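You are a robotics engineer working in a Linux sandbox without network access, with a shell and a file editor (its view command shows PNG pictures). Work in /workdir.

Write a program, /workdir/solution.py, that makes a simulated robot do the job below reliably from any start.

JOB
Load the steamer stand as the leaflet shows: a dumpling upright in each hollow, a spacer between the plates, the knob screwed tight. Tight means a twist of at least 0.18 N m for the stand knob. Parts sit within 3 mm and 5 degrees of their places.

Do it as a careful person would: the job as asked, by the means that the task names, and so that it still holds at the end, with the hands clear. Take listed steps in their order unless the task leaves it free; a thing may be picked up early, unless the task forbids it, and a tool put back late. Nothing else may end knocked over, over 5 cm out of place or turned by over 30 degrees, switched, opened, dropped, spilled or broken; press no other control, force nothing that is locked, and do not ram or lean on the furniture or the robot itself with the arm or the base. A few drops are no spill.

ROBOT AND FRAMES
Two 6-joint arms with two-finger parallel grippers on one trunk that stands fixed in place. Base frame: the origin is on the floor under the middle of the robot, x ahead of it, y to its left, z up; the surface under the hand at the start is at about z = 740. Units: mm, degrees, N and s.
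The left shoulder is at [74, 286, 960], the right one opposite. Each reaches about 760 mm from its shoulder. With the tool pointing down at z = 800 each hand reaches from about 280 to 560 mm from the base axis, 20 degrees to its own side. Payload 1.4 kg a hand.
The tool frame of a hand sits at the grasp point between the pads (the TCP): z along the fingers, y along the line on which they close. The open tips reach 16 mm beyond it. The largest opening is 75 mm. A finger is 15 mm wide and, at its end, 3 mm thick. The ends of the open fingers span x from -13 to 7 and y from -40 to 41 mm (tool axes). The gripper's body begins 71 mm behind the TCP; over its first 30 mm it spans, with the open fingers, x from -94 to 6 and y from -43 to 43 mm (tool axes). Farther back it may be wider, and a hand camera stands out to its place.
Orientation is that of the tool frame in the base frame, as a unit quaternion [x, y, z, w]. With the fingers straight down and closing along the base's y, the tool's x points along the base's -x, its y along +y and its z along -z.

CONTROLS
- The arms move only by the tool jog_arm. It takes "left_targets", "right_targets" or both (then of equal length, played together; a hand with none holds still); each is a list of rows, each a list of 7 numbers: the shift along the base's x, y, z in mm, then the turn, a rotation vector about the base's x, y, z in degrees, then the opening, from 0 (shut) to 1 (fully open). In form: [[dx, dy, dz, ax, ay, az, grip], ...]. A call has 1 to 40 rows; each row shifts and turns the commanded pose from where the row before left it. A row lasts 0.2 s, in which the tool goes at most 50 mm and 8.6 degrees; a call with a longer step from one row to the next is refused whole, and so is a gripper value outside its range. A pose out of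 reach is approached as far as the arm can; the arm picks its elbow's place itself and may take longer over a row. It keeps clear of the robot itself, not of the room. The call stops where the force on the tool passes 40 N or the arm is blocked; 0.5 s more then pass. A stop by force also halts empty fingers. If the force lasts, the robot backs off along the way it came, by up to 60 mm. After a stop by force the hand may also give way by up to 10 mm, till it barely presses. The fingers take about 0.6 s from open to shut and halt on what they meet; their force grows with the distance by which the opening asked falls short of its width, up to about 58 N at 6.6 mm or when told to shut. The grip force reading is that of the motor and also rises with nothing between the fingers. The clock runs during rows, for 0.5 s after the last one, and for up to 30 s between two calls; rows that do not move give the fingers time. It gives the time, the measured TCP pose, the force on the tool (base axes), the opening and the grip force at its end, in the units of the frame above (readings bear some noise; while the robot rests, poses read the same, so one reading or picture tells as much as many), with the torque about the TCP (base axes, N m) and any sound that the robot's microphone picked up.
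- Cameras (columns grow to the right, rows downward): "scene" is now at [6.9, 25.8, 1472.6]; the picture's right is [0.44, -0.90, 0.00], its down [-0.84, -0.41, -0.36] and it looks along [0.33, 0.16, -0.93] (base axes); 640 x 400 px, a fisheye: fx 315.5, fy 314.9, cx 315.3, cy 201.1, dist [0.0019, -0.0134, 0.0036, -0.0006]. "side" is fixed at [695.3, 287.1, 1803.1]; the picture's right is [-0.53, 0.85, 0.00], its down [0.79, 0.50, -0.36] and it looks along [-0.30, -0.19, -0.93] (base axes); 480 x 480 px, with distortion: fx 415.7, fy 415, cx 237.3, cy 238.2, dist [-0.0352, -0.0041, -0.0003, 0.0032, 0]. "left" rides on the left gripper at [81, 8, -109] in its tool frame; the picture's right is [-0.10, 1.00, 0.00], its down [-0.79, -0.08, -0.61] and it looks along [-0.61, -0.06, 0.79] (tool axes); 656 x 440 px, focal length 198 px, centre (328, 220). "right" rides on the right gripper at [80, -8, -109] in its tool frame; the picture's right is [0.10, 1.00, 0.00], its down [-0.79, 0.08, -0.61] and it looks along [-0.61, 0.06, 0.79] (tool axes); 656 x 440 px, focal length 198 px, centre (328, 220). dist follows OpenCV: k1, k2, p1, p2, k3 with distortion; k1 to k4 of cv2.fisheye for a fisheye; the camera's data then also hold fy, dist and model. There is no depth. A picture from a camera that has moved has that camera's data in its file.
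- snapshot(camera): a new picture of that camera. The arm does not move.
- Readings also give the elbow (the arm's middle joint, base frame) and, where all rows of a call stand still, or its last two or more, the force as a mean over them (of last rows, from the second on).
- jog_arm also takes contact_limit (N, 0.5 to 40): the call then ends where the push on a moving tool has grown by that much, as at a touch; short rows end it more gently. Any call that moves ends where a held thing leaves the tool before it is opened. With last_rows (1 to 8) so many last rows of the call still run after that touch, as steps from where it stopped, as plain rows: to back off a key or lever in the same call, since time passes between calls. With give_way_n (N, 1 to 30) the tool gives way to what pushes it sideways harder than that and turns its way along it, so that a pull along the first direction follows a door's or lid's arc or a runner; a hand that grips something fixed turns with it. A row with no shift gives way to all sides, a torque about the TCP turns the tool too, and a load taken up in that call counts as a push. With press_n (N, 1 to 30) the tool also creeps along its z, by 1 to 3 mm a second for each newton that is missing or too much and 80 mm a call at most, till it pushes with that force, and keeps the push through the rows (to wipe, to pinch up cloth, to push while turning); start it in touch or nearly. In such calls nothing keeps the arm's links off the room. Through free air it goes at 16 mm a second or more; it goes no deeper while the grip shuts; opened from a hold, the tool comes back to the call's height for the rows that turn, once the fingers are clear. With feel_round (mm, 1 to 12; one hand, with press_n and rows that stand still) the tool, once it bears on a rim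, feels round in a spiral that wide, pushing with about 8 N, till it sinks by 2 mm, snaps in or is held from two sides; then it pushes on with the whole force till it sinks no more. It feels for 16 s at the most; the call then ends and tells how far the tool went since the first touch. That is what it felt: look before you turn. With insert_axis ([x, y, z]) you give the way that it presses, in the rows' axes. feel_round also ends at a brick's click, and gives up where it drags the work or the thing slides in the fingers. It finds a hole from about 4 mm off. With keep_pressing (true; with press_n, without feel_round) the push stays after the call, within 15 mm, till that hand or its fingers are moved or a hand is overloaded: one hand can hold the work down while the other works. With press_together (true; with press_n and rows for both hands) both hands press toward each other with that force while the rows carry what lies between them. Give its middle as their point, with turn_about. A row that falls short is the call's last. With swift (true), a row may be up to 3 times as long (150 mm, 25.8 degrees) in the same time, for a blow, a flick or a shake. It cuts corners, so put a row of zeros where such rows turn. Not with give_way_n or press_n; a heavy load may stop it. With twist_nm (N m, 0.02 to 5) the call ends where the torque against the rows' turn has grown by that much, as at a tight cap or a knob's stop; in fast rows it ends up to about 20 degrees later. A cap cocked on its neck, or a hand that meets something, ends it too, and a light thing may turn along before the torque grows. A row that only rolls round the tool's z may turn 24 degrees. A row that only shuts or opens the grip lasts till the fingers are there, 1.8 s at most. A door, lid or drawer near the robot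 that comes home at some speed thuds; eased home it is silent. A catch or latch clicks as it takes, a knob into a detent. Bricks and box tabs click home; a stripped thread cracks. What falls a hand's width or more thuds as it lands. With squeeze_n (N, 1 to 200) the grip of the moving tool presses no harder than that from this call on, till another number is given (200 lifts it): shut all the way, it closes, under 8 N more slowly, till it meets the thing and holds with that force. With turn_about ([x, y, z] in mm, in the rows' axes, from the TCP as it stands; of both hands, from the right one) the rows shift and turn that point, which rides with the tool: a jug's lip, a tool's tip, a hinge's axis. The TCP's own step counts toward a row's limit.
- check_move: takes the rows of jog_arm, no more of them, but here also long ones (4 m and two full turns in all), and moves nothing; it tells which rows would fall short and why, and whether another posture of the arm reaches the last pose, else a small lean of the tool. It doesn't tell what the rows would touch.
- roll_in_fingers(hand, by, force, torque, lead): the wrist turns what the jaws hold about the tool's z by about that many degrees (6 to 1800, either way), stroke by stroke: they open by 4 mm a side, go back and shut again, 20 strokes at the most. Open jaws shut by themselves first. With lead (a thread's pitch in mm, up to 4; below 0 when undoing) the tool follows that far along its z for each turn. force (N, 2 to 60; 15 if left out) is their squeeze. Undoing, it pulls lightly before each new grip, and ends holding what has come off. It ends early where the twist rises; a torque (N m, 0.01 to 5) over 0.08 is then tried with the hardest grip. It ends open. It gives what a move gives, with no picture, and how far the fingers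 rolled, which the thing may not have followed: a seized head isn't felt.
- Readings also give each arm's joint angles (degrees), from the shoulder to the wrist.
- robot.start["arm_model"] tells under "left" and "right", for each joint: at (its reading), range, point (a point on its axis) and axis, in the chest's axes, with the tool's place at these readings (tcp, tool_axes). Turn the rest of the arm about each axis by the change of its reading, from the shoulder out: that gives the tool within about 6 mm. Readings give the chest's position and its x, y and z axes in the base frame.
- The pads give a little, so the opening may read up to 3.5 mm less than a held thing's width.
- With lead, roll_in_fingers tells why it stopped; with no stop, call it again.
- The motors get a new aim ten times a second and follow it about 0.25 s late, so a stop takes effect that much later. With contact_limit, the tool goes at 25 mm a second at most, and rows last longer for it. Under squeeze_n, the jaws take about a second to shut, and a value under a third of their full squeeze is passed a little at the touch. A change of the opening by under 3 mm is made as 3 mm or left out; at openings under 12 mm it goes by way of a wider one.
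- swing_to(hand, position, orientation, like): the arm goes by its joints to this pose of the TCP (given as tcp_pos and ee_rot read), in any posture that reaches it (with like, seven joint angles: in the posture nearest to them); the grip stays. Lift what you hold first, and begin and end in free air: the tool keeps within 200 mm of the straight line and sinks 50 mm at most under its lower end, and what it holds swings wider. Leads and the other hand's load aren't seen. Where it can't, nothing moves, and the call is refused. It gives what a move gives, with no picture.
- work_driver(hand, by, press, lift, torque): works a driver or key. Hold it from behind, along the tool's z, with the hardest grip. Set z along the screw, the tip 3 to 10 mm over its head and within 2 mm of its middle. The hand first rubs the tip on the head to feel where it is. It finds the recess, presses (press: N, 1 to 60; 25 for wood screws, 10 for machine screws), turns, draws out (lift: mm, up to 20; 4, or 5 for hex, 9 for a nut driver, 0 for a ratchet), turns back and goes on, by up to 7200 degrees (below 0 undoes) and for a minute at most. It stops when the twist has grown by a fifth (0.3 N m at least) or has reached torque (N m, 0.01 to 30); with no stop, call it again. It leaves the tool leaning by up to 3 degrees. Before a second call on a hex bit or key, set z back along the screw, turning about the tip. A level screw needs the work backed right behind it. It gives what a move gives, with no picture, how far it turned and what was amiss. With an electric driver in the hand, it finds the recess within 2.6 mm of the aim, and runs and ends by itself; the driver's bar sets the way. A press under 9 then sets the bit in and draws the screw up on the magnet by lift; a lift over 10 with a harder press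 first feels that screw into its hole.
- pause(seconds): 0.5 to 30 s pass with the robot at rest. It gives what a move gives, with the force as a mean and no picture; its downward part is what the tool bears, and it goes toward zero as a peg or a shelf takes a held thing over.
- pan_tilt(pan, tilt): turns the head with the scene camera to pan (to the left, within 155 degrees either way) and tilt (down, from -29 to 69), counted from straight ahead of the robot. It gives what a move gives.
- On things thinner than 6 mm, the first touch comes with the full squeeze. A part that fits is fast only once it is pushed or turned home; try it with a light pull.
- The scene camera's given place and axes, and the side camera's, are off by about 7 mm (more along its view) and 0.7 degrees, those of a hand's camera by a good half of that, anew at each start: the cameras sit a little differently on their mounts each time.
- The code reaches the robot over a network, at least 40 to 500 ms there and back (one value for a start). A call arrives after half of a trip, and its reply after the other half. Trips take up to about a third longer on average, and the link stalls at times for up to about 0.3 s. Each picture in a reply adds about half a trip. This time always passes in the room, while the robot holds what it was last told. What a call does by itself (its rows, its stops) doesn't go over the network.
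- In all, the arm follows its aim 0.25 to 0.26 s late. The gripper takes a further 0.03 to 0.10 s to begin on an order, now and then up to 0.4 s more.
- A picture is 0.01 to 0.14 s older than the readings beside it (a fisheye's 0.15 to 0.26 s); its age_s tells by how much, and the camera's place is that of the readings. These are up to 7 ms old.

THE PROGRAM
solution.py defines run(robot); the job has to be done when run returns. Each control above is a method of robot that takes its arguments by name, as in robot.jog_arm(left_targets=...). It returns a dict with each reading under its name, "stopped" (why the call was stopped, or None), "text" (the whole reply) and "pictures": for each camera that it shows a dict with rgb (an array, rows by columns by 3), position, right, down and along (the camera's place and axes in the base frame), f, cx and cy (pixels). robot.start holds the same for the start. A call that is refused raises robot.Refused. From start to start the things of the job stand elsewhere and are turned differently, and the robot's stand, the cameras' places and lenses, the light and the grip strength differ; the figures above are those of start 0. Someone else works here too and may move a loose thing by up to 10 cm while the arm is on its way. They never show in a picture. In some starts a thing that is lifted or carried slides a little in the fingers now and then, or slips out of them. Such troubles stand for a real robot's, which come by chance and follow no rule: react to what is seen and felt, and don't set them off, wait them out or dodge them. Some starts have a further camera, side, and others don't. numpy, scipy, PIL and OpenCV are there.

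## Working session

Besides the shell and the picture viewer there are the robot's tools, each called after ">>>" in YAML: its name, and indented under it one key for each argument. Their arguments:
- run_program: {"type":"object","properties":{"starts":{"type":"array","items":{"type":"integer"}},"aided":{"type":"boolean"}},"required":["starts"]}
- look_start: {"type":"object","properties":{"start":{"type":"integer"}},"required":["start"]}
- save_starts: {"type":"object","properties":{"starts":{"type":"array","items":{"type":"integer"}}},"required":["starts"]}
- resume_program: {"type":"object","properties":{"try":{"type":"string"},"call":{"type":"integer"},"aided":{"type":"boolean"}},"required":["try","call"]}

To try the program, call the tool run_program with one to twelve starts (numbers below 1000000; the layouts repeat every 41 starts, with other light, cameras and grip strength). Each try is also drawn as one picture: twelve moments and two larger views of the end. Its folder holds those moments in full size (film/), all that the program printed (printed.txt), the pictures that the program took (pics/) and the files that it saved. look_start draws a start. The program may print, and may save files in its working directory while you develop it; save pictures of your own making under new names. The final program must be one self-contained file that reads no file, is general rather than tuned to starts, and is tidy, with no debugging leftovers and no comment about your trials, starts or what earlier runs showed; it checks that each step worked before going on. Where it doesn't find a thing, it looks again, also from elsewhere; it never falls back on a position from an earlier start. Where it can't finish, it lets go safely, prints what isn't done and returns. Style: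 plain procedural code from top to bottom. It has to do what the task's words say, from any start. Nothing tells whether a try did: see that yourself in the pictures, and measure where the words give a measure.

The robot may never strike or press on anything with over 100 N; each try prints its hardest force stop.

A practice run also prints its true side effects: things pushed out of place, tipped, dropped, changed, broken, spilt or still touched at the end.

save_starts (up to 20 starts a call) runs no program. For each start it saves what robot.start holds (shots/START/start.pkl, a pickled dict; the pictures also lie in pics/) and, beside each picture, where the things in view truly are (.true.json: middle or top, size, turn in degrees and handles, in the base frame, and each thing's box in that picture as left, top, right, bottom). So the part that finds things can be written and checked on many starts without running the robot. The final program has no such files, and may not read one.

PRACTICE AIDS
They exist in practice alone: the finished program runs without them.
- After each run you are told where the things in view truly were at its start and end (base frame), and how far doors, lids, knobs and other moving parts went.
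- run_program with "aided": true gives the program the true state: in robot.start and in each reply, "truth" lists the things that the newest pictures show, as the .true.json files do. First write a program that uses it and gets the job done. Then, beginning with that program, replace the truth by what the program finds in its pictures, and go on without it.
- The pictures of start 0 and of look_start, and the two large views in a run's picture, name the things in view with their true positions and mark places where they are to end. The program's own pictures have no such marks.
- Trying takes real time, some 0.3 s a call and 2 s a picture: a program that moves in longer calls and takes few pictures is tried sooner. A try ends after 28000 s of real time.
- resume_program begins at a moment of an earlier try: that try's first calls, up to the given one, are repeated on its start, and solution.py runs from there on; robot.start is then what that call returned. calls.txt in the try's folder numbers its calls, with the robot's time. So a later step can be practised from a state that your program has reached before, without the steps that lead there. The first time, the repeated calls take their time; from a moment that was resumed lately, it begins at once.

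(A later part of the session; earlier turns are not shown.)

```bash
cd /workdir && wc -l src/*.py && cat src/p2_motion.py
```

```text
    95 src/dev.py
   228 src/p1_kin.py
   208 src/p2_motion.py
   305 src/p3_calib.py
   465 src/p4_things.py
   241 src/p5_plan.py
   458 src/p6_skills.py
   563 src/p7_job.py
  2563 total


# ---------------------------------------------------------------- moving

JAW_SPAN = 75.0
WEIGHT = {"stand": 0.33, "plate": 0.22, "spacer": 0.06, "knob": 0.02, "dumpling": 0.03}
PARKED = np.array([-60.0, -15, 100, 65, 90, 0])


def new_arm(name, start):
    side = 1 if name == "left" else -1
    model = start["arm_model"][name]
    low, high = np.array(model["range"], float)[JOINTS].T
    arm = Record(name=name, side=side, low=low, high=high, errors=ERRORS[:, 0].copy(),
                 foot=np.array([60.0, 300.0 * side, 960.0]), drift=np.zeros(3), way=np.zeros(6),
                 q=None, opening=JAW_SPAN, shut=False, squeeze=200, load=None, bears=0.0, slips=0, view=None,
                 trailing=TRAILING[:, 0].T.copy(), trailing_doubt=TRAILING[:, 1].T[:, :, None] ** 2 * np.eye(5))
    read_arm(arm, start)
    arm.aim = arm.q.copy()
    picture = start["pictures"][name]
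    place, axes, _ = forward(arm, arm.q)
    arm.lens = axes.T @ (np.array(picture["position"]) - place)
    arm.lens_axes = axes.T @ camera_axes(picture)
    return arm


def read_arm(arm, reply):
    axes = Rotation.from_quat(reply[arm.name + "_ee_rot"]).as_matrix()
    q = inverse(arm, np.array(reply[arm.name + "_tcp_pos"]), axes)
    if arm.q is not None:
        arm.way = np.clip(arm.way + (q - arm.q) / 0.15 * (abs(q - arm.q) > 0.12), -1, 1)
    arm.q = q
    arm.width, arm.pinch = reply[arm.name + "_width"], reply[arm.name + "_finger_force"]
    arm.force = np.array(reply[arm.name + "_contact_force"])
    arm.torque = np.array(reply[arm.name + "_torque"])


def tool_pose(arm):
    return true_pose(arm, arm.q, arm.way)


def send(arm, aims, **options):
    """Play a list of commanded joint angles as rows of jog_arm. Returns the last reply."""
    for first in range(0, len(aims), 40):
        places, axes, _ = forward(arm, np.vstack([arm.aim, aims[first:first + 40]]))
        turns = turn_of(axes[1:] @ axes[:-1].transpose(0, 2, 1))
        rows = np.c_[np.diff(places, axis=0), turns, np.full(len(turns), arm.opening / JAW_SPAN)]
        try:
            reply = W.robot.jog_arm(**{arm.name + "_targets": rows.tolist()}, **options)
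        except W.robot.Refused as refusal:
            raise Trouble(f"a move of the {arm.name} arm was refused: {refusal}")
        arm.aim = np.array(aims[first:first + 40][-1])
        for each in W.arms.values():
            read_arm(each, reply)
        if reply["stopped"] or "out of reach" in reply["text"]:
            arm.aim = arm.q.copy()
            if not reply["stopped"]:  # rows count from the commanded pose, so that has to be known again
                with suppress(W.robot.Refused):
                    W.robot.swing_to(hand=arm.name, position=reply[arm.name + "_tcp_pos"],
                                     orientation=reply[arm.name + "_ee_rot"], like=np.insert(arm.q, 2, 0).tolist())
            arm.slips += "left the tool" in (reply["stopped"] or "")
            raise Trouble(f"the {arm.name} arm stopped short: {reply['stopped'] or 'out of reach'}")
        if "leant on" in reply["text"]:
            raise Trouble(f"the {arm.name} arm has brushed against something")
    return reply


def trailing_terms(arm, q, way):
    own, borne = gravity_torques(arm, q)
    return np.stack([way + 0 * own, way * abs(own + borne), 1 + 0 * own, own, borne], -1)


def trailing(arm, q, way):
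    """How far the command has to lead the joints while they move this way (-1 to 1)."""
    return (trailing_terms(arm, q, way) * arm.trailing).sum(-1)


def learn_trailing(arm, way):
    """Refine the model of the joints that have just moved (way is 0 for the others), unless something held them back."""
    terms = trailing_terms(arm, arm.q, way)
    gains = np.einsum("nij,nj->ni", arm.trailing_doubt, terms)
    spreads, surprises = (gains * terms).sum(1) + 0.04, arm.aim - arm.q - trailing(arm, arm.q, way)
    held_back = (way != 0) & (surprises ** 2 > 25 * spreads)
    if held_back.any(): note("HELD BACK", surprises, way)
    for n in np.flatnonzero(way * (not held_back.any())):
        arm.trailing[n] += gains[n] / spreads[n] * np.clip(surprises[n], -2 * spreads[n] ** 0.5, 2 * spreads[n] ** 0.5)
        arm.trailing_doubt[n] -= np.outer(gains[n], gains[n]) / spreads[n]
    arm.trailing_doubt[:, 2, 2] += 0.0005 * (way != 0) + 0.005 * held_back


def follow(arm, path, pace=1.0, free=True):
    """Go along a dense path of motor angles, leading each joint by its friction."""
    path = np.vstack([arm.q, path])
    places, axes, _ = forward(arm, path)
    effort = np.maximum.reduce([length(np.diff(places, axis=0)) / 36,
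                                length(turn_of(axes[1:] @ axes[:-1].transpose(0, 2, 1))) / 5.5,
                                abs(np.diff(path, axis=0)).max(1) / 9])
    progress = np.r_[0, np.cumsum(effort / pace + 1e-6)]
    count = int(np.ceil(1.2 * progress[-1])) + 1
    eased = progress[-1] * np.interp(np.arange(1, count + 1) / count, [0, 0.1, 0.8, 1], [0, 0.06, 0.88, 1])
    goals = np.stack([np.interp(eased, progress, joint) for joint in path.T], 1)
    steps = np.diff(np.vstack([arm.q, goals]), axis=0)
    middle = trailing(arm, arm.q, 0)
    way = np.clip((arm.aim - arm.q - middle) / (trailing(arm, arm.q, 1) - middle), -1, 1)
    ways = []
    for step in steps:
        way = np.clip(way + step / 0.08, -1, 1)
        ways.append(way)
    aims = np.clip(goals + trailing(arm, goals, np.array(ways)), arm.low + 0.3, arm.high - 0.3)
    reply = send(arm, within_row_limits(arm, np.vstack([aims, aims[-1]])))
    if free:
        learn_trailing(arm, way * (way * steps[-3:].sum(0) > 0.7) * (abs(way) == 1))
    return reply


def within_row_limits(arm, aims):
    """Split the steps that are too long for one row."""
    path = np.vstack([arm.aim, aims])
    places, axes, _ = forward(arm, path)
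    parts = np.maximum(length(np.diff(places, axis=0)) / 46, length(turn_of(axes[1:] @ axes[:-1].transpose(0, 2, 1))) / 8)
    return np.vstack([np.linspace(a, b, int(n) + 2)[1:] for a, b, n in zip(path, path[1:], parts)])


def straight_line(start, goal, count):
    """Poses from one (place, axes) to another, the first left out."""
    share = np.arange(1, count + 1)[:, None] / count
    return start[0] + share * (goal[0] - start[0]), turn(share * turn_of(goal[1] @ start[1].T)) @ start[1]


def through(arm, places, axes):
    """Motor angles along a row of poses, with the gears' play on the side that each joint moves to."""
    plain = motor_angles(arm, places, axes)
    if spare_angle(arm, plain[-1]) < 0 or spare_angle(arm, plain).min() < min(spare_angle(arm, arm.q) - 1, 0):
        raise NoWay(f"the {arm.name} arm cannot reach {np.round(places[-1])}")
    way, last, path = arm.way, motor_angles(arm, *tool_pose(arm)), []
    for q in plain:
        way = np.clip(way + (q - last) / 0.15, -1, 1)
        path.append(q - arm.errors[3] * way)
        last = q


def glide(arm, place, axes=None, pace=0.4, free=True):
    """Move the tool in a straight line."""
    now = tool_pose(arm)
    goal = (place, now[1] if axes is None else axes)
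    count = int(max(length(place - now[0]) / 3, length(turn_of(goal[1] @ now[1].T)))) + 1
    return follow(arm, through(arm, *straight_line(now, goal, count)), pace, free)


def come_down(arm, place, axes, within, point):
    """Lower a point of the tool to where a pose puts it, within so many mm sideways and in height.

    The joints stick and slip. So the tool also pitches a little on its way, which keeps them all
    moving, and a miss is mended by a fresh approach rather than by a nudge.
    """
    outward, target = toward(bearing(place - arm.foot)), place + axes @ point
    pitched = turn(np.outer([3, -3, 1.5, -1.5, 0], np.cross(UP, outward))) @ axes
    starts = motor_angles(arm, target + 14 * UP - pitched @ point, pitched)
    run_up = abs(starts - motor_angles(arm, place, axes))[:, 1:4].min(1) + 100 * np.minimum(spare_angle(arm, starts) - 1.5, 0)
    start, lead = pitched[np.argmax(run_up)], 0.8 * UP + 0.5 * outward
    for attempt in range(5):
        glide(arm, target + lead + 14 * UP - start @ point, start)
        glide(arm, place + lead, axes, 0.2)
        now, now_axes = tool_pose(arm)
        miss = target - now - now_axes @ point
        note("down", miss, arm.force)
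        if length(miss[:2]) < within[0] + 0.15 * attempt and abs(miss[2]) < within[1] + 0.15 * attempt:
            return
        lead += np.clip(0.6 * miss, -2, 2)
    raise Trouble(f"the {arm.name} hand keeps missing its aim")


def touch_down(arm, place, axes):
    """Lower a held part till it rests on what is under it."""
    for depth in (1, 3, 5):
        glide(arm, place - depth * UP, axes, 0.1, False)
        note("touch", miss_of(arm, place, axes), arm.force)
        if tool_pose(arm)[0][2] < place[2] + 1.2:
            return
    if tool_pose(arm)[0][2] > place[2] + 3.5:
        raise Trouble(f"the {arm.load.kind} does not go all the way down")


def jaws(arm, opening, squeeze=None):
    """Bring the jaws to a width, pressing no harder than a squeeze in N.

    On dough they are then told to stay about where they are: told to shut, they would follow it as it gives way.
    """
    def hold_still(rows, **options):
        with suppress(Trouble):  # dough that gives way counts as having left the fingers
            send(arm, [at_rest] * rows, **options)

    at_rest = np.clip(arm.q + trailing(arm, arm.q, 0), arm.low + 0.3, arm.high - 0.3)
    options = {} if squeeze in (None, arm.squeeze) else {"squeeze_n": squeeze}
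    hold_still(1)
    arm.opening, arm.shut, arm.squeeze = opening, squeeze is not None, options.get("squeeze_n", arm.squeeze)
    soft = arm.shut and squeeze < 7
    for rows in (5 if arm.shut and not soft else 1, 1, 1, 1):
        before = arm.width
        hold_still(rows, **options)
        if abs(arm.width - opening) < 1.5 or abs(arm.width - before) < 0.4 or (soft and arm.width < 33 and arm.pinch > 1.5):
            break
        options = {}
    if soft and arm.width > 22:
        arm.opening = np.clip(29.4, arm.width - 1.6, arm.width - 0.4)
        hold_still(1)
    arm.slips = 0
```

```bash
cd /workdir && cat src/p1_kin.py
```

```text
"""Load the dumpling steamer: plate, four dumplings, spacer, ... and the knob on top.

The joint readings are several degrees off, so the program first calibrates both arms against the
mottled table top, and works in the table's frame from then on. Lengths are mm, angles degrees.
"""
from contextlib import suppress
from functools import cache
from itertools import chain, islice, product

import cv2
import numpy as np
from scipy.ndimage import gaussian_filter, map_coordinates, minimum_filter1d
from scipy.optimize import least_squares
from scipy.sparse.csgraph import dijkstra
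from scipy.spatial import cKDTree
from scipy.spatial.transform import Rotation

TABLE = 740.0
UP = np.array([0.0, 0.0, 1.0])
HANDS = ("left", "right")


class Record:
    """A plain bundle of named values."""

    def __init__(self, **values):
        vars(self).update(values)


class Trouble(Exception):
    """A step did not work out."""


class NoWay(Trouble):
    """A pose cannot be reached from here; nothing has moved."""


W = Record()  # everything that is known about the robot and the scene; filled in by run()


# ---------------------------------------------------------------- geometry

def turn(vector):
    """Rotation matrices for rotation vectors."""
    return Rotation.from_rotvec(np.radians(vector)).as_matrix()


def turn_of(matrix):
    """Rotation vectors for rotation matrices."""
    return np.degrees(Rotation.from_matrix(matrix).as_rotvec())


def about(axis, angle):
    """Rotation matrices about the x, y or z axis (0, 1, 2), for any array of angles."""
    angle = np.radians(angle)
    i, j = (axis + 1) % 3, (axis + 2) % 3
    m = np.zeros(np.shape(angle) + (3, 3))
    m[..., axis, axis] = 1
    m[..., i, i] = m[..., j, j] = np.cos(angle)
    m[..., j, i] = np.sin(angle)
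    m[..., i, j] = -np.sin(angle)
    return m


def length(v):
    return np.linalg.norm(v, axis=-1)


def unit(v):
    return v / np.maximum(length(v), 1e-9)[..., None]


def wrap(angle, period=360.0):
    return (angle + period / 2) % period - period / 2


def bearing(v):
    return np.degrees(np.arctan2(v[..., 1], v[..., 0]))


def toward(angle):
    """Level unit vectors for bearings."""
    return about(2, angle)[..., 0]


def at_height(p, z):
    return np.array([p[0], p[1], z], float)


def attitude(heading, tilt):
    """Tool axes with the jaws closing level and the fingers leaning by tilt toward heading."""
    return about(2, heading) @ about(1, -np.asarray(tilt, float)) @ np.diag([-1.0, 1.0, -1.0])


def upright(axis):
    """The smallest rotation that sets this axis vertical."""
    normal = np.cross(axis, UP)
    return turn(unit(normal) * np.degrees(np.arctan2(length(normal), axis[2])))


# ---------------------------------------------------------------- the arms' kinematics

JOINTS = [0, 1, 3, 4, 5, 6]  # the six real joints among the seven readings
LEVEL_TOOL = np.array([[0.0, 0, 1], [0, 1, 0], [-1, 0, 0]])
WRIST_TO_TCP = np.array([44.05, 0.0, 166.35])
SHOULDER_OUT, UPPER_ARM, FOREARM, ELBOW_DROP, WRIST_LINK = 20.0, 264.0, 245.0, 60.0, 74.0
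STRAIGHT = np.degrees(np.arctan2(ELBOW_DROP, FOREARM))  # the elbow's reading when the arm is stretched
FOLDING = np.array([0, -0.49, 1, -0.51, 0, 0])  # the joints' shares in drawing the wrist straight in

# How far each joint trails its command, as (expected value, spread): by friction, by friction per
# N m, by a steady offset, per N m of the arm's weight and per N m of a held weight.
TRAILING = np.array([
    [0.3, 0.2, 0.3, 0.45, 0.58, 0.58], [0.08, 0.1, 0.1, 0.12, 0.1, 0.1],
    [0, 0.115, 0.09, 0.4, 0, 0], [0, 0.02, 0.02, 0.15, 0.2, 0],
    [0, 0, 0, 0, 0, 0], [0.08, 0.3, 0.3, 0.15, 0.1, 0.1],
    [0, 0, 0, 0, 0, 0], [0, 0.04, 0.05, 0.3, 0.3, 0],
    [0, -0.53, -0.53, -4.2, -4.2, -4.2], [0, 0, 0, 0, 0, 0]]).reshape(5, 2, 6)

# Arm errors as (expected value, spread): joint zeros, sag per N m, play with the load, play with
# the motion, the camera's shift and turn on its mount, and the shift and lean of the arm's foot.
ERRORS = np.array([
    [0, 0, 0, 0, 0, 0], [0.6, 0.6, 0.8, 3.5, 2.0, 2.5],
    [0, 0.06, -0.05, 0.45, 0.1, 0], [0, 0.03, 0.06, 0.3, 0.3, 0],
    [0, 0, 0, 0.15, 0.05, 0], [0, 0, 0, 0.15, 0.08, 0.2],
    [-0.14, -0.07, -0.02, -0.03, -0.09, -0.05], [0.03, 0.03, 0.03, 0.03, 0.03, 0.03],
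    [0, 0, 0, 0, 0, 0], [3.5, 3.5, 5.0, 0.35, 0.35, 0.35],
    [0, 0, 0, 0, 0, 0], [15, 10, 8, 0.1, 0.1, 0]]).reshape(6, 2, 6)
STAND_LEAN_SPREAD = np.array([1.0, 1.0, 6.0])  # the robot's lean about x and y, and its height


def forward(arm, q):
    """TCP, tool axes and the points elbow, wrist pitch and wrist centre for joint angles."""
    side = arm.side
    swing = about(2, -side * q[..., 0])
    fore = q[..., 1] + q[..., 2] - 90
    link = swing @ about(1, fore + q[..., 3])
    axes = link @ about(2, side * (q[..., 4] - 90)) @ about(0, -side * q[..., 5]) @ LEVEL_TOOL
    elbow = arm.foot + SHOULDER_OUT * swing[..., 0] + UPPER_ARM * (swing @ about(1, q[..., 1]))[..., 2]
    pitch = elbow + swing @ about(1, fore) @ np.array([FOREARM, 0, ELBOW_DROP])
    wrist = pitch + WRIST_LINK * link[..., 0]
    return wrist + axes @ WRIST_TO_TCP, axes, (elbow, pitch, wrist)


def inverse(arm, place, axes):
    """Joint angles for a tool pose; the elbow's angle comes out negative where it is too far."""
    wrist = place - axes @ WRIST_TO_TCP - arm.foot
    swing = bearing(wrist)
    m = about(2, -swing) @ axes @ LEVEL_TOOL.T
    pitch = np.arctan2(-m[..., 2, 0], m[..., 0, 0])
    out = length(wrist[..., :2]) - SHOULDER_OUT - WRIST_LINK * np.cos(pitch)
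    rise = wrist[..., 2] + WRIST_LINK * np.sin(pitch)
    fore = np.hypot(FOREARM, ELBOW_DROP)
    cosine = (out ** 2 + rise ** 2 - UPPER_ARM ** 2 - fore ** 2) / (2 * UPPER_ARM * fore)
    bend = np.arccos(np.clip(cosine, -1, 1))
    q2 = np.degrees(np.arctan2(out, rise) - np.arctan2(fore * np.sin(bend), UPPER_ARM + fore * np.cos(bend)))
    q3 = np.degrees(bend) + STRAIGHT
    q4 = np.degrees(pitch) - q2 - q3 + 90
    q5 = 90 + arm.side * np.degrees(np.arcsin(np.clip(m[..., 1, 0], -1, 1)))
    q6 = -arm.side * np.degrees(np.arctan2(-m[..., 1, 2], m[..., 1, 1]))
    q3 = np.where(cosine > 1, -100 * (cosine - 1), q3)
    return np.stack([-arm.side * swing, q2, q3, q4, q5, q6], -1)


def gravity_torques(arm, q):
    """Rough torques about each joint, in N m: of the arm's own weight, and of what the hand bears."""
    place, axes, (elbow, pitch, wrist) = forward(arm, q)
    swing = about(2, -arm.side * q[..., 0])
    shoulder = arm.foot + SHOULDER_OUT * swing[..., 0]
    across = swing[..., 1]
    masses = [(1.3, (shoulder + elbow) / 2), (1.0, (elbow + pitch) / 2), (0.45, wrist),
              (0.4, place + axes @ [-44, 0, -190]), (0.7, place + axes @ [-42, 0, -100])]
    pivots = [(shoulder, across), (elbow, across), (pitch, across),
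              (wrist, arm.side * np.cross(unit(wrist - pitch), across)), (wrist, -arm.side * axes[..., 2])]
    own, borne = np.zeros((2,) + q.shape)
    for n, (point, axis) in enumerate(pivots):
        lever = np.cross(-9.81e-3 * UP, axis)
        own[..., n + 1] = sum(kg * ((middle - point) * lever).sum(-1) for kg, middle in masses[n:])
        borne[..., n + 1] = arm.bears * ((place - point) * lever).sum(-1)
    return own, borne


def joint_error(errors, torque, way):
    return errors[0] + errors[1] * torque + errors[2] * np.tanh(torque / 0.03) + errors[3] * way


def least_bend(arm, errors, q):
    """The elbow's bend at which the arm reaches farthest.

    The shift in the readings is made up by the joints, which falls short as the elbow straightens.
    """
    rise = np.radians(q[..., 1] - FOLDING[1] * (q[..., 2] - STRAIGHT))
    outward = toward(-arm.side * q[..., 0]) @ errors[5, :3] * np.sin(rise)
    return np.degrees(np.sqrt(abs(outward) * (1 / UPPER_ARM + 1 / FOREARM))) + 1e-3


def real_angles(arm, errors, q, torque, way):
    q = q + joint_error(errors, torque, way)
    least = least_bend(arm, errors, q)
    bend = np.maximum(q[..., 2] - STRAIGHT, least)
    return q + (np.hypot(bend, least ** 2 / bend) - bend)[..., None] * FOLDING


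def mounting(arm, errors, lean):
    """Rotation and shift that carry the arm's nominal frame into the table's."""
    rotation = turn(errors[5, 3:] + [lean[0], lean[1], 0])
    return rotation, arm.foot - rotation @ arm.foot + errors[5, :3] + [0, 0, lean[2] + np.radians(lean[0]) * arm.foot[1]]


def true_pose(arm, q, way=0.0):
    """Where the tool really is at these motor angles, reached moving this way."""
    place, axes, _ = forward(arm, real_angles(arm, arm.errors, q, sum(gravity_torques(arm, q)), way))
    rotation, shift = mounting(arm, arm.errors, W.lean)
    return place @ rotation.T + shift + arm.drift, rotation @ axes


def motor_angles(arm, place, axes, way=0.0):
    """Motor angles that really bring the tool to a pose."""
    rotation, shift = mounting(arm, arm.errors, W.lean)
    q = inverse(arm, (place - shift - arm.drift) @ rotation, rotation.T @ axes)
    bend, least = np.maximum(q[..., 2] - STRAIGHT, 0), least_bend(arm, arm.errors, q)
    q = q - (bend - np.sqrt(bend ** 2 / 2 + np.sqrt(np.maximum(bend ** 4 / 4 - least ** 4, 0))))[..., None] * FOLDING
    return q - joint_error(arm.errors, sum(gravity_torques(arm, q - arm.errors[0])), way)


def spare_angle(arm, q):
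    """How far the joints are from the nearest end of their range; a stretched elbow counts as one."""
    stretch = q[..., 2] - STRAIGHT - np.maximum(1.15 * least_bend(arm, arm.errors, q), 8)
    return np.minimum(np.minimum(q - arm.low, arm.high - q).min(-1), stretch)
```

```bash
cd /workdir && cat src/p5_plan.py
```

```text
# ---------------------------------------------------------------- keeping clear

def hand_points(arm, width):
    """Points on the gripper's surface, about a centimetre apart, in the tool's axes."""
    points = []
    for corners in hand_blocks(arm.side, width):
        sizes = [length(corners[1, 1] - corners[1, 0]), length(corners[1, 3] - corners[1, 0]), length(corners[1, 0] - corners[0, 0])]
        shares = np.stack(np.meshgrid(*(np.linspace(0, 1, int(size / 11) + 2) for size in sizes)), -1).reshape(-1, 3)
        u, v, w = shares[(abs(shares - 0.5) == 0.5).any(1)].T[..., None]
        lower, upper = (c[0] + u * (c[1] - c[0]) + v * (c[3] - c[0]) for c in corners)
        points.append(lower + w * (upper - lower))
    return np.vstack(points)


def arm_points(arm, q, wrist_place):
    """Points 13 mm under the surface of the forearm and the two wrist motors."""
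    elbow, pitch, wrist = (point[:, None] for point in forward(arm, q + arm.errors[0])[2])
    along, across = unit(wrist - pitch), toward(90 - arm.side * q[:, :1])
    out = np.cross(along, across)
    cosine, sine = 19 * toward(np.arange(0, 360, 45.0)).T[:2, :, None]
    forearm = [pitch + share * (elbow - pitch) + cosine * across + sine * np.cross(unit(pitch - elbow), across) for share in np.arange(1, 8) / 12]
    motors = [pitch + aside * across + cosine * along + sine * out for aside in (-22, 0, 22)]
    motors += [wrist + far * out + cosine * along + sine * across for far in (52, 68, 84)]
    return np.hstack(forearm + motors) + wrist_place[:, None] - wrist


def gaps_at(points, solids, floor):
    """Distances of points from these solids and the fixtures; the table and the plates count only where floor is set."""
    gaps = np.where(floor, np.minimum(points[..., 2] - TABLE, NEAR), NEAR)
    for distances, bottom, top in W.walls:
        off = abs(points[..., 2] - (bottom + top) / 2) - (top - bottom) / 2
        near = off < NEAR
        gaps[near] = np.minimum(gaps[near], np.maximum(plan_value(distances, points[near]), off[near]))
    for solid in with_rod(solids):
        half = RADIUS[solid.kind] + NEAR + HEIGHT[solid.kind] * length(solid.axes[:2, 2])
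        near = (points[..., 2] < solid.place[2] + HEIGHT[solid.kind] + NEAR) & (floor | (solid.kind != "plate"))
        near[near] = (abs(points[near][:, :2] - solid.place[:2]) < half).all(1)
        gaps[near] = np.minimum(gaps[near], surface_distance(solid, points[near]) - 1)
    return gaps


def clearance(arm, places, axes, width, solids, load=None, close=False):
    """For each pose, the joints' spare angle and the least gap to anything. In close work the fingertips may touch down."""
    q = motor_angles(arm, places, axes)
    spare, gaps = spare_angle(arm, q), np.zeros(len(places))
    good = spare > 0
    if good.any():
        body = hand_points(arm, width)
        if load:
            body = np.vstack([body, on_thing(load, surface_points(load.kind, 8 + int(RADIUS[load.kind] / 2)))])
        points = places[good, None] + body @ axes[good].transpose(0, 2, 1)
        gaps[good] = gaps_at(points, solids, np.broadcast_to(~(close & (body[:, 2] > -2)), points.shape[:2])).min(1)
        links = arm_points(arm, q[good], places[good] - axes[good] @ WRIST_TO_TCP)
        room = gaps_at(links, solids, np.ones(links.shape[:2], bool)).min(1)
        gaps[good] = np.minimum(gaps[good], np.where(room < NEAR - 1.5, room - 17, NEAR))
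    return spare, gaps


def obstacles(but=None):
    held = [arm.load.thing for arm in W.arms.values() if arm.load]
    return [thing for thing in W.things if thing is not but and all(thing is not other for other in held)]


# ---------------------------------------------------------------- finding a way

def as_node(arm, place, axes):
    """A pose as bearing and distance from the arm's foot, height, heading counted from that bearing, and tilt."""
    way, heading = bearing(place - arm.foot), bearing(axes[:, 1]) - 90
    tilt = np.degrees(np.arctan2(axes[:, 2] @ toward(heading), -axes[2, 2]))
    return np.array([way, length((place - arm.foot)[:2]), place[2], wrap(heading - way), tilt])


def node_poses(arm, nodes):
    places = arm.foot * [1, 1, 0] + nodes[:, 1:2] * toward(nodes[:, 0]) + nodes[:, 2:3] * UP
    return places, attitude(nodes[:, 0] + nodes[:, 3], nodes[:, 4])


def find_way(arm, start, goal, margin):
    """A short chain of nodes that keeps a margin (less near its ends), with the gaps along it; or None."""
    scale, solids = np.array([7, 1, 1, 1.8, 2.5]), obstacles()

    def measure(nodes):
        return clearance(arm, *node_poses(arm, nodes), max(arm.opening, arm.width), solids, arm.load)

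    ends = np.array([start, goal])
    end_spare, end_gaps = measure(ends)

    def check(nodes):
        spare, gaps = measure(nodes)
        away = length((nodes[:, None] - ends) * scale)
        return (spare > min(2, end_spare.min() - 0.5)) & (gaps > np.minimum(margin, (end_gaps - 3 + 0.2 * away).min(1))), gaps

    low, high = ends.min(0), ends.max(0)
    scattered = W.random.uniform(np.minimum(low - [20, 0, 0, 25, 0], [999, 290, 999, 0, 99]),
                                 np.maximum(high + [20, 0, 0, 25, 0], [-999, 420, 1040, 0, -99]), (110, 5))
    beside = [end + [way, out, up, 0, 0] for end in ends for up in (25, 70, 130) for way, out in [(0, 0), (0, -60), (0, -130), (9, 0), (-9, 0)]]
    nodes = np.vstack([beside, scattered])
    nodes = np.vstack([ends, nodes[check(nodes)[0]]])
    costs, known = length((nodes[:, None] - nodes) * scale) + 25, {}
    for _ in range(250):
        total, before = dijkstra(costs, indices=0, return_predecessors=True)
        if not np.isfinite(total[1]):
            return None
        route = [1]
        while route[0]:
            route.insert(0, before[route[0]])
        for a, b in zip(route, route[1:]):
            if (a, b) not in known:
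                line = np.linspace(nodes[a], nodes[b], int(costs[a, b] / 11))[1:]
                good, gaps = check(line)
                known[a, b] = line, gaps
                if not good.all():
                    costs[a, b] = costs[b, a] = 0
                    break
        else:
            return [np.concatenate(part) for part in zip(*(known[edge] for edge in zip(route, route[1:])))]
    return None


def travel(arm, place, axes):
    """Go to a pose round everything, slowly where there is little room."""
    now = tool_pose(arm)
    start, goal = as_node(arm, *now), as_node(arm, place, axes)
    for margin in (26, 26, 16, 9):
        way = find_way(arm, start, goal, margin)
        if way is not None:
            break
    else:
        raise NoWay(f"no way for the {arm.name} arm to {np.round(place)}")
    nodes, gaps = way
    places, level = node_poses(arm, nodes)
    rolls = turn_of(np.array([now[1], axes]) @ node_poses(arm, np.array([start, goal]))[1].transpose(0, 2, 1))
    share = np.arange(1, len(nodes) + 1)[:, None] / len(nodes)
    pace = np.clip(minimum_filter1d(gaps, 5) / 40, 0.25, 1.0)
    follow(arm, through(arm, places, turn((1 - share) * rolls[0] + share * rolls[1]) @ level), pace)


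def parked(arm):
    return abs(arm.q - PARKED).max() < 4


def park(arm):
    if not parked(arm):
        travel(arm, *true_pose(arm, PARKED))


def make_room_for(arm):
    for other in W.arms.values():
        if other is not arm:
            park(other)


def views_of(target):
    """Pictures of a place from one side after another, the clearest first, as steep as the empty hands can take them."""
    tilts, ups, backs = np.array(list(product((0, 15, 30, 45), (55, 95), (0, -45, 45, 90, 135))), float).T
    others, options = [thing for thing in obstacles() if length(waist_of(thing) - target) > 12], []
    for arm, side in product([arm for arm in W.arms.values() if not arm.load], (0, 80, -80)):
        heading = bearing(target - arm.foot) + side
        places, axes = target + ups[:, None] * UP - backs[:, None] * toward(heading), attitude(heading, tilts)
        spare, gaps = clearance(arm, places, axes, 50, obstacles())
        sight = target + np.linspace(0.2, 1, 14)[:, None, None] * (places + axes @ arm.lens - target)
        hidden = ramp(gaps_at(sight, others, np.ones(sight.shape[:2], bool)).min(0), 15, 0)
        costs = np.where((spare > 3) & (gaps > 14), 6 * hidden + tilts / 15 + ups / 50 + abs(backs) / 60, np.inf)
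        options.append((costs.min() + abs(side) / 160 + length(target - arm.foot) / 100, arm, places[np.argmin(costs)], axes[np.argmin(costs)]))
    for cost, arm, place, axes in sorted(options, key=lambda option: option[0]):
        if np.isfinite(cost):
            make_room_for(arm)
            jaws(arm, 50)
            with suppress(NoWay):
                travel(arm, place, axes)
                yield look(arm)


# ---------------------------------------------------------------- choosing a hold

# How each part is held: the fingertips' height above its base, its width there, how much wider the
# jaws open, their squeeze in N, the tilts of the tool that may be used (the best first), and the
# cost of each step down that list.
HOLDS = {
    "stand": Record(tips=140, width=8, slack=28, squeeze=30, tilts=(20, 30, 40, 48), reluctance=0.5),
    "plate": Record(tips=15.5, width=24, slack=14, squeeze=40, tilts=(-13, -20, 0, 15, 30, 42), reluctance=0.4),
    "spacer": Record(tips=8, width=22, slack=14, squeeze=20, tilts=(0, -13, 15, 30, 42, 50, 54, 57, 59), reluctance=0.4),
    "knob": Record(tips=14, width=30, slack=14, squeeze=40, tilts=(0, 8, 15, 30, 42, 50, 55, 59), reluctance=0.4),
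    "dumpling": Record(tips=7, width=38, slack=12, squeeze=3, tilts=(0, 12, -12, 24, 35, 45), reluctance=0.9)}
FINGERTIPS = np.array([[-8.0, 0, 16], [7, 0, 16]])
HEADINGS = np.arange(-180, 180, 10.0)
PITCHES = (50, 35, 20, 0, -20, -40)  # the tilts at which a fallen part may be taken and put down
HOVER = 45.0


def ideal_load(kind, tilt, tips=None):
    """Where an upright part sits in the tool's axes when it is taken at this tilt, with the camera off the table."""
    axes = attitude(0, tilt)
    anchor = np.array([0.5 + 6.5 * np.clip(tilt / 35, -1, 1), 0, 16])
    tips = tips or HOLDS[kind].tips - 2.5 * (kind == "dumpling" and tilt > 30)
    height = max(tips - min((FINGERTIPS - anchor) @ axes[2]), 4.6 - ([100, 0, -108] - anchor) @ axes[2])
    return new_thing(kind, anchor - height * axes[2], axes.T)


def fallen_load(thing, heading, tilt, depth=7):
    """Where a fallen part sits in the tool's axes when the fingertips reach so far below its waist."""
    rise = WAIST[thing.kind] * thing.axes[2, 2] - (CLOUDS[thing.kind] @ thing.axes[2]).min()
    standing, axes = ideal_load(thing.kind, tilt, rise - depth), attitude(heading, tilt).T @ thing.axes
    load = new_thing(thing.kind, on_thing(standing, rise * UP) - WAIST[thing.kind] * axes[:, 2], axes)
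    load.tilt = tilt
    return load


def tilt_of(load):
    return np.degrees(np.arctan2(-load.axes[0, 2], -load.axes[2, 2]))


def pose_for(load, base, heading):
    """The tool's pose that has its load on base, for any array of headings; upright, unless the load has a set tilt."""
    level = attitude(0, tilt_of(load) if load.tilt is None else load.tilt)
    axes = about(2, heading) @ (upright(level @ load.axes[:, 2]) @ level if load.tilt is None else level)
    return base - axes @ load.place, axes


def off_the_deck(place, axes):
    """The pose, raised where the fingertips would touch a plate."""
    lowest = (place + FINGERTIPS @ axes.T)[:, 2].min()
    decks = [thing.place[2] + DECK for thing in obstacles() if thing.kind == "plate" and length((thing.place - place)[:2]) < 95]
    return place + max([deck + 2.5 - lowest for deck in decks] + [0]) * UP, axes


def heading_costs(arm, load, base, rise, slack, solids, headings=HEADINGS):
    """How awkward each heading is for going straight down onto base from so high; inf where it won't do."""
    places, axes = pose_for(load, base, headings)
    spare, gaps = np.full(len(headings), np.inf), np.full(len(headings), np.inf)
    for up in (rise, 0):
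        spare = np.minimum(spare, spare_angle(arm, motor_angles(arm, places + up * UP, axes)))
    for up in np.linspace(0, rise, int(rise / 30) + 2):
        good = (spare > 1.5) & (gaps > 3)
        if good.any():
            found = clearance(arm, places[good] + up * UP, axes[good], HOLDS[load.kind].width + slack, solids, close=True)[1]
            gaps[good] = np.minimum(gaps[good], found)
    costs = 25 / np.clip(spare, 1, 25) + 40 / np.clip(gaps, 1, 14) + abs(wrap(headings - bearing(base - arm.foot))) / 90
    return np.where((spare > 1.5) & (gaps > 3), costs, np.inf)
```

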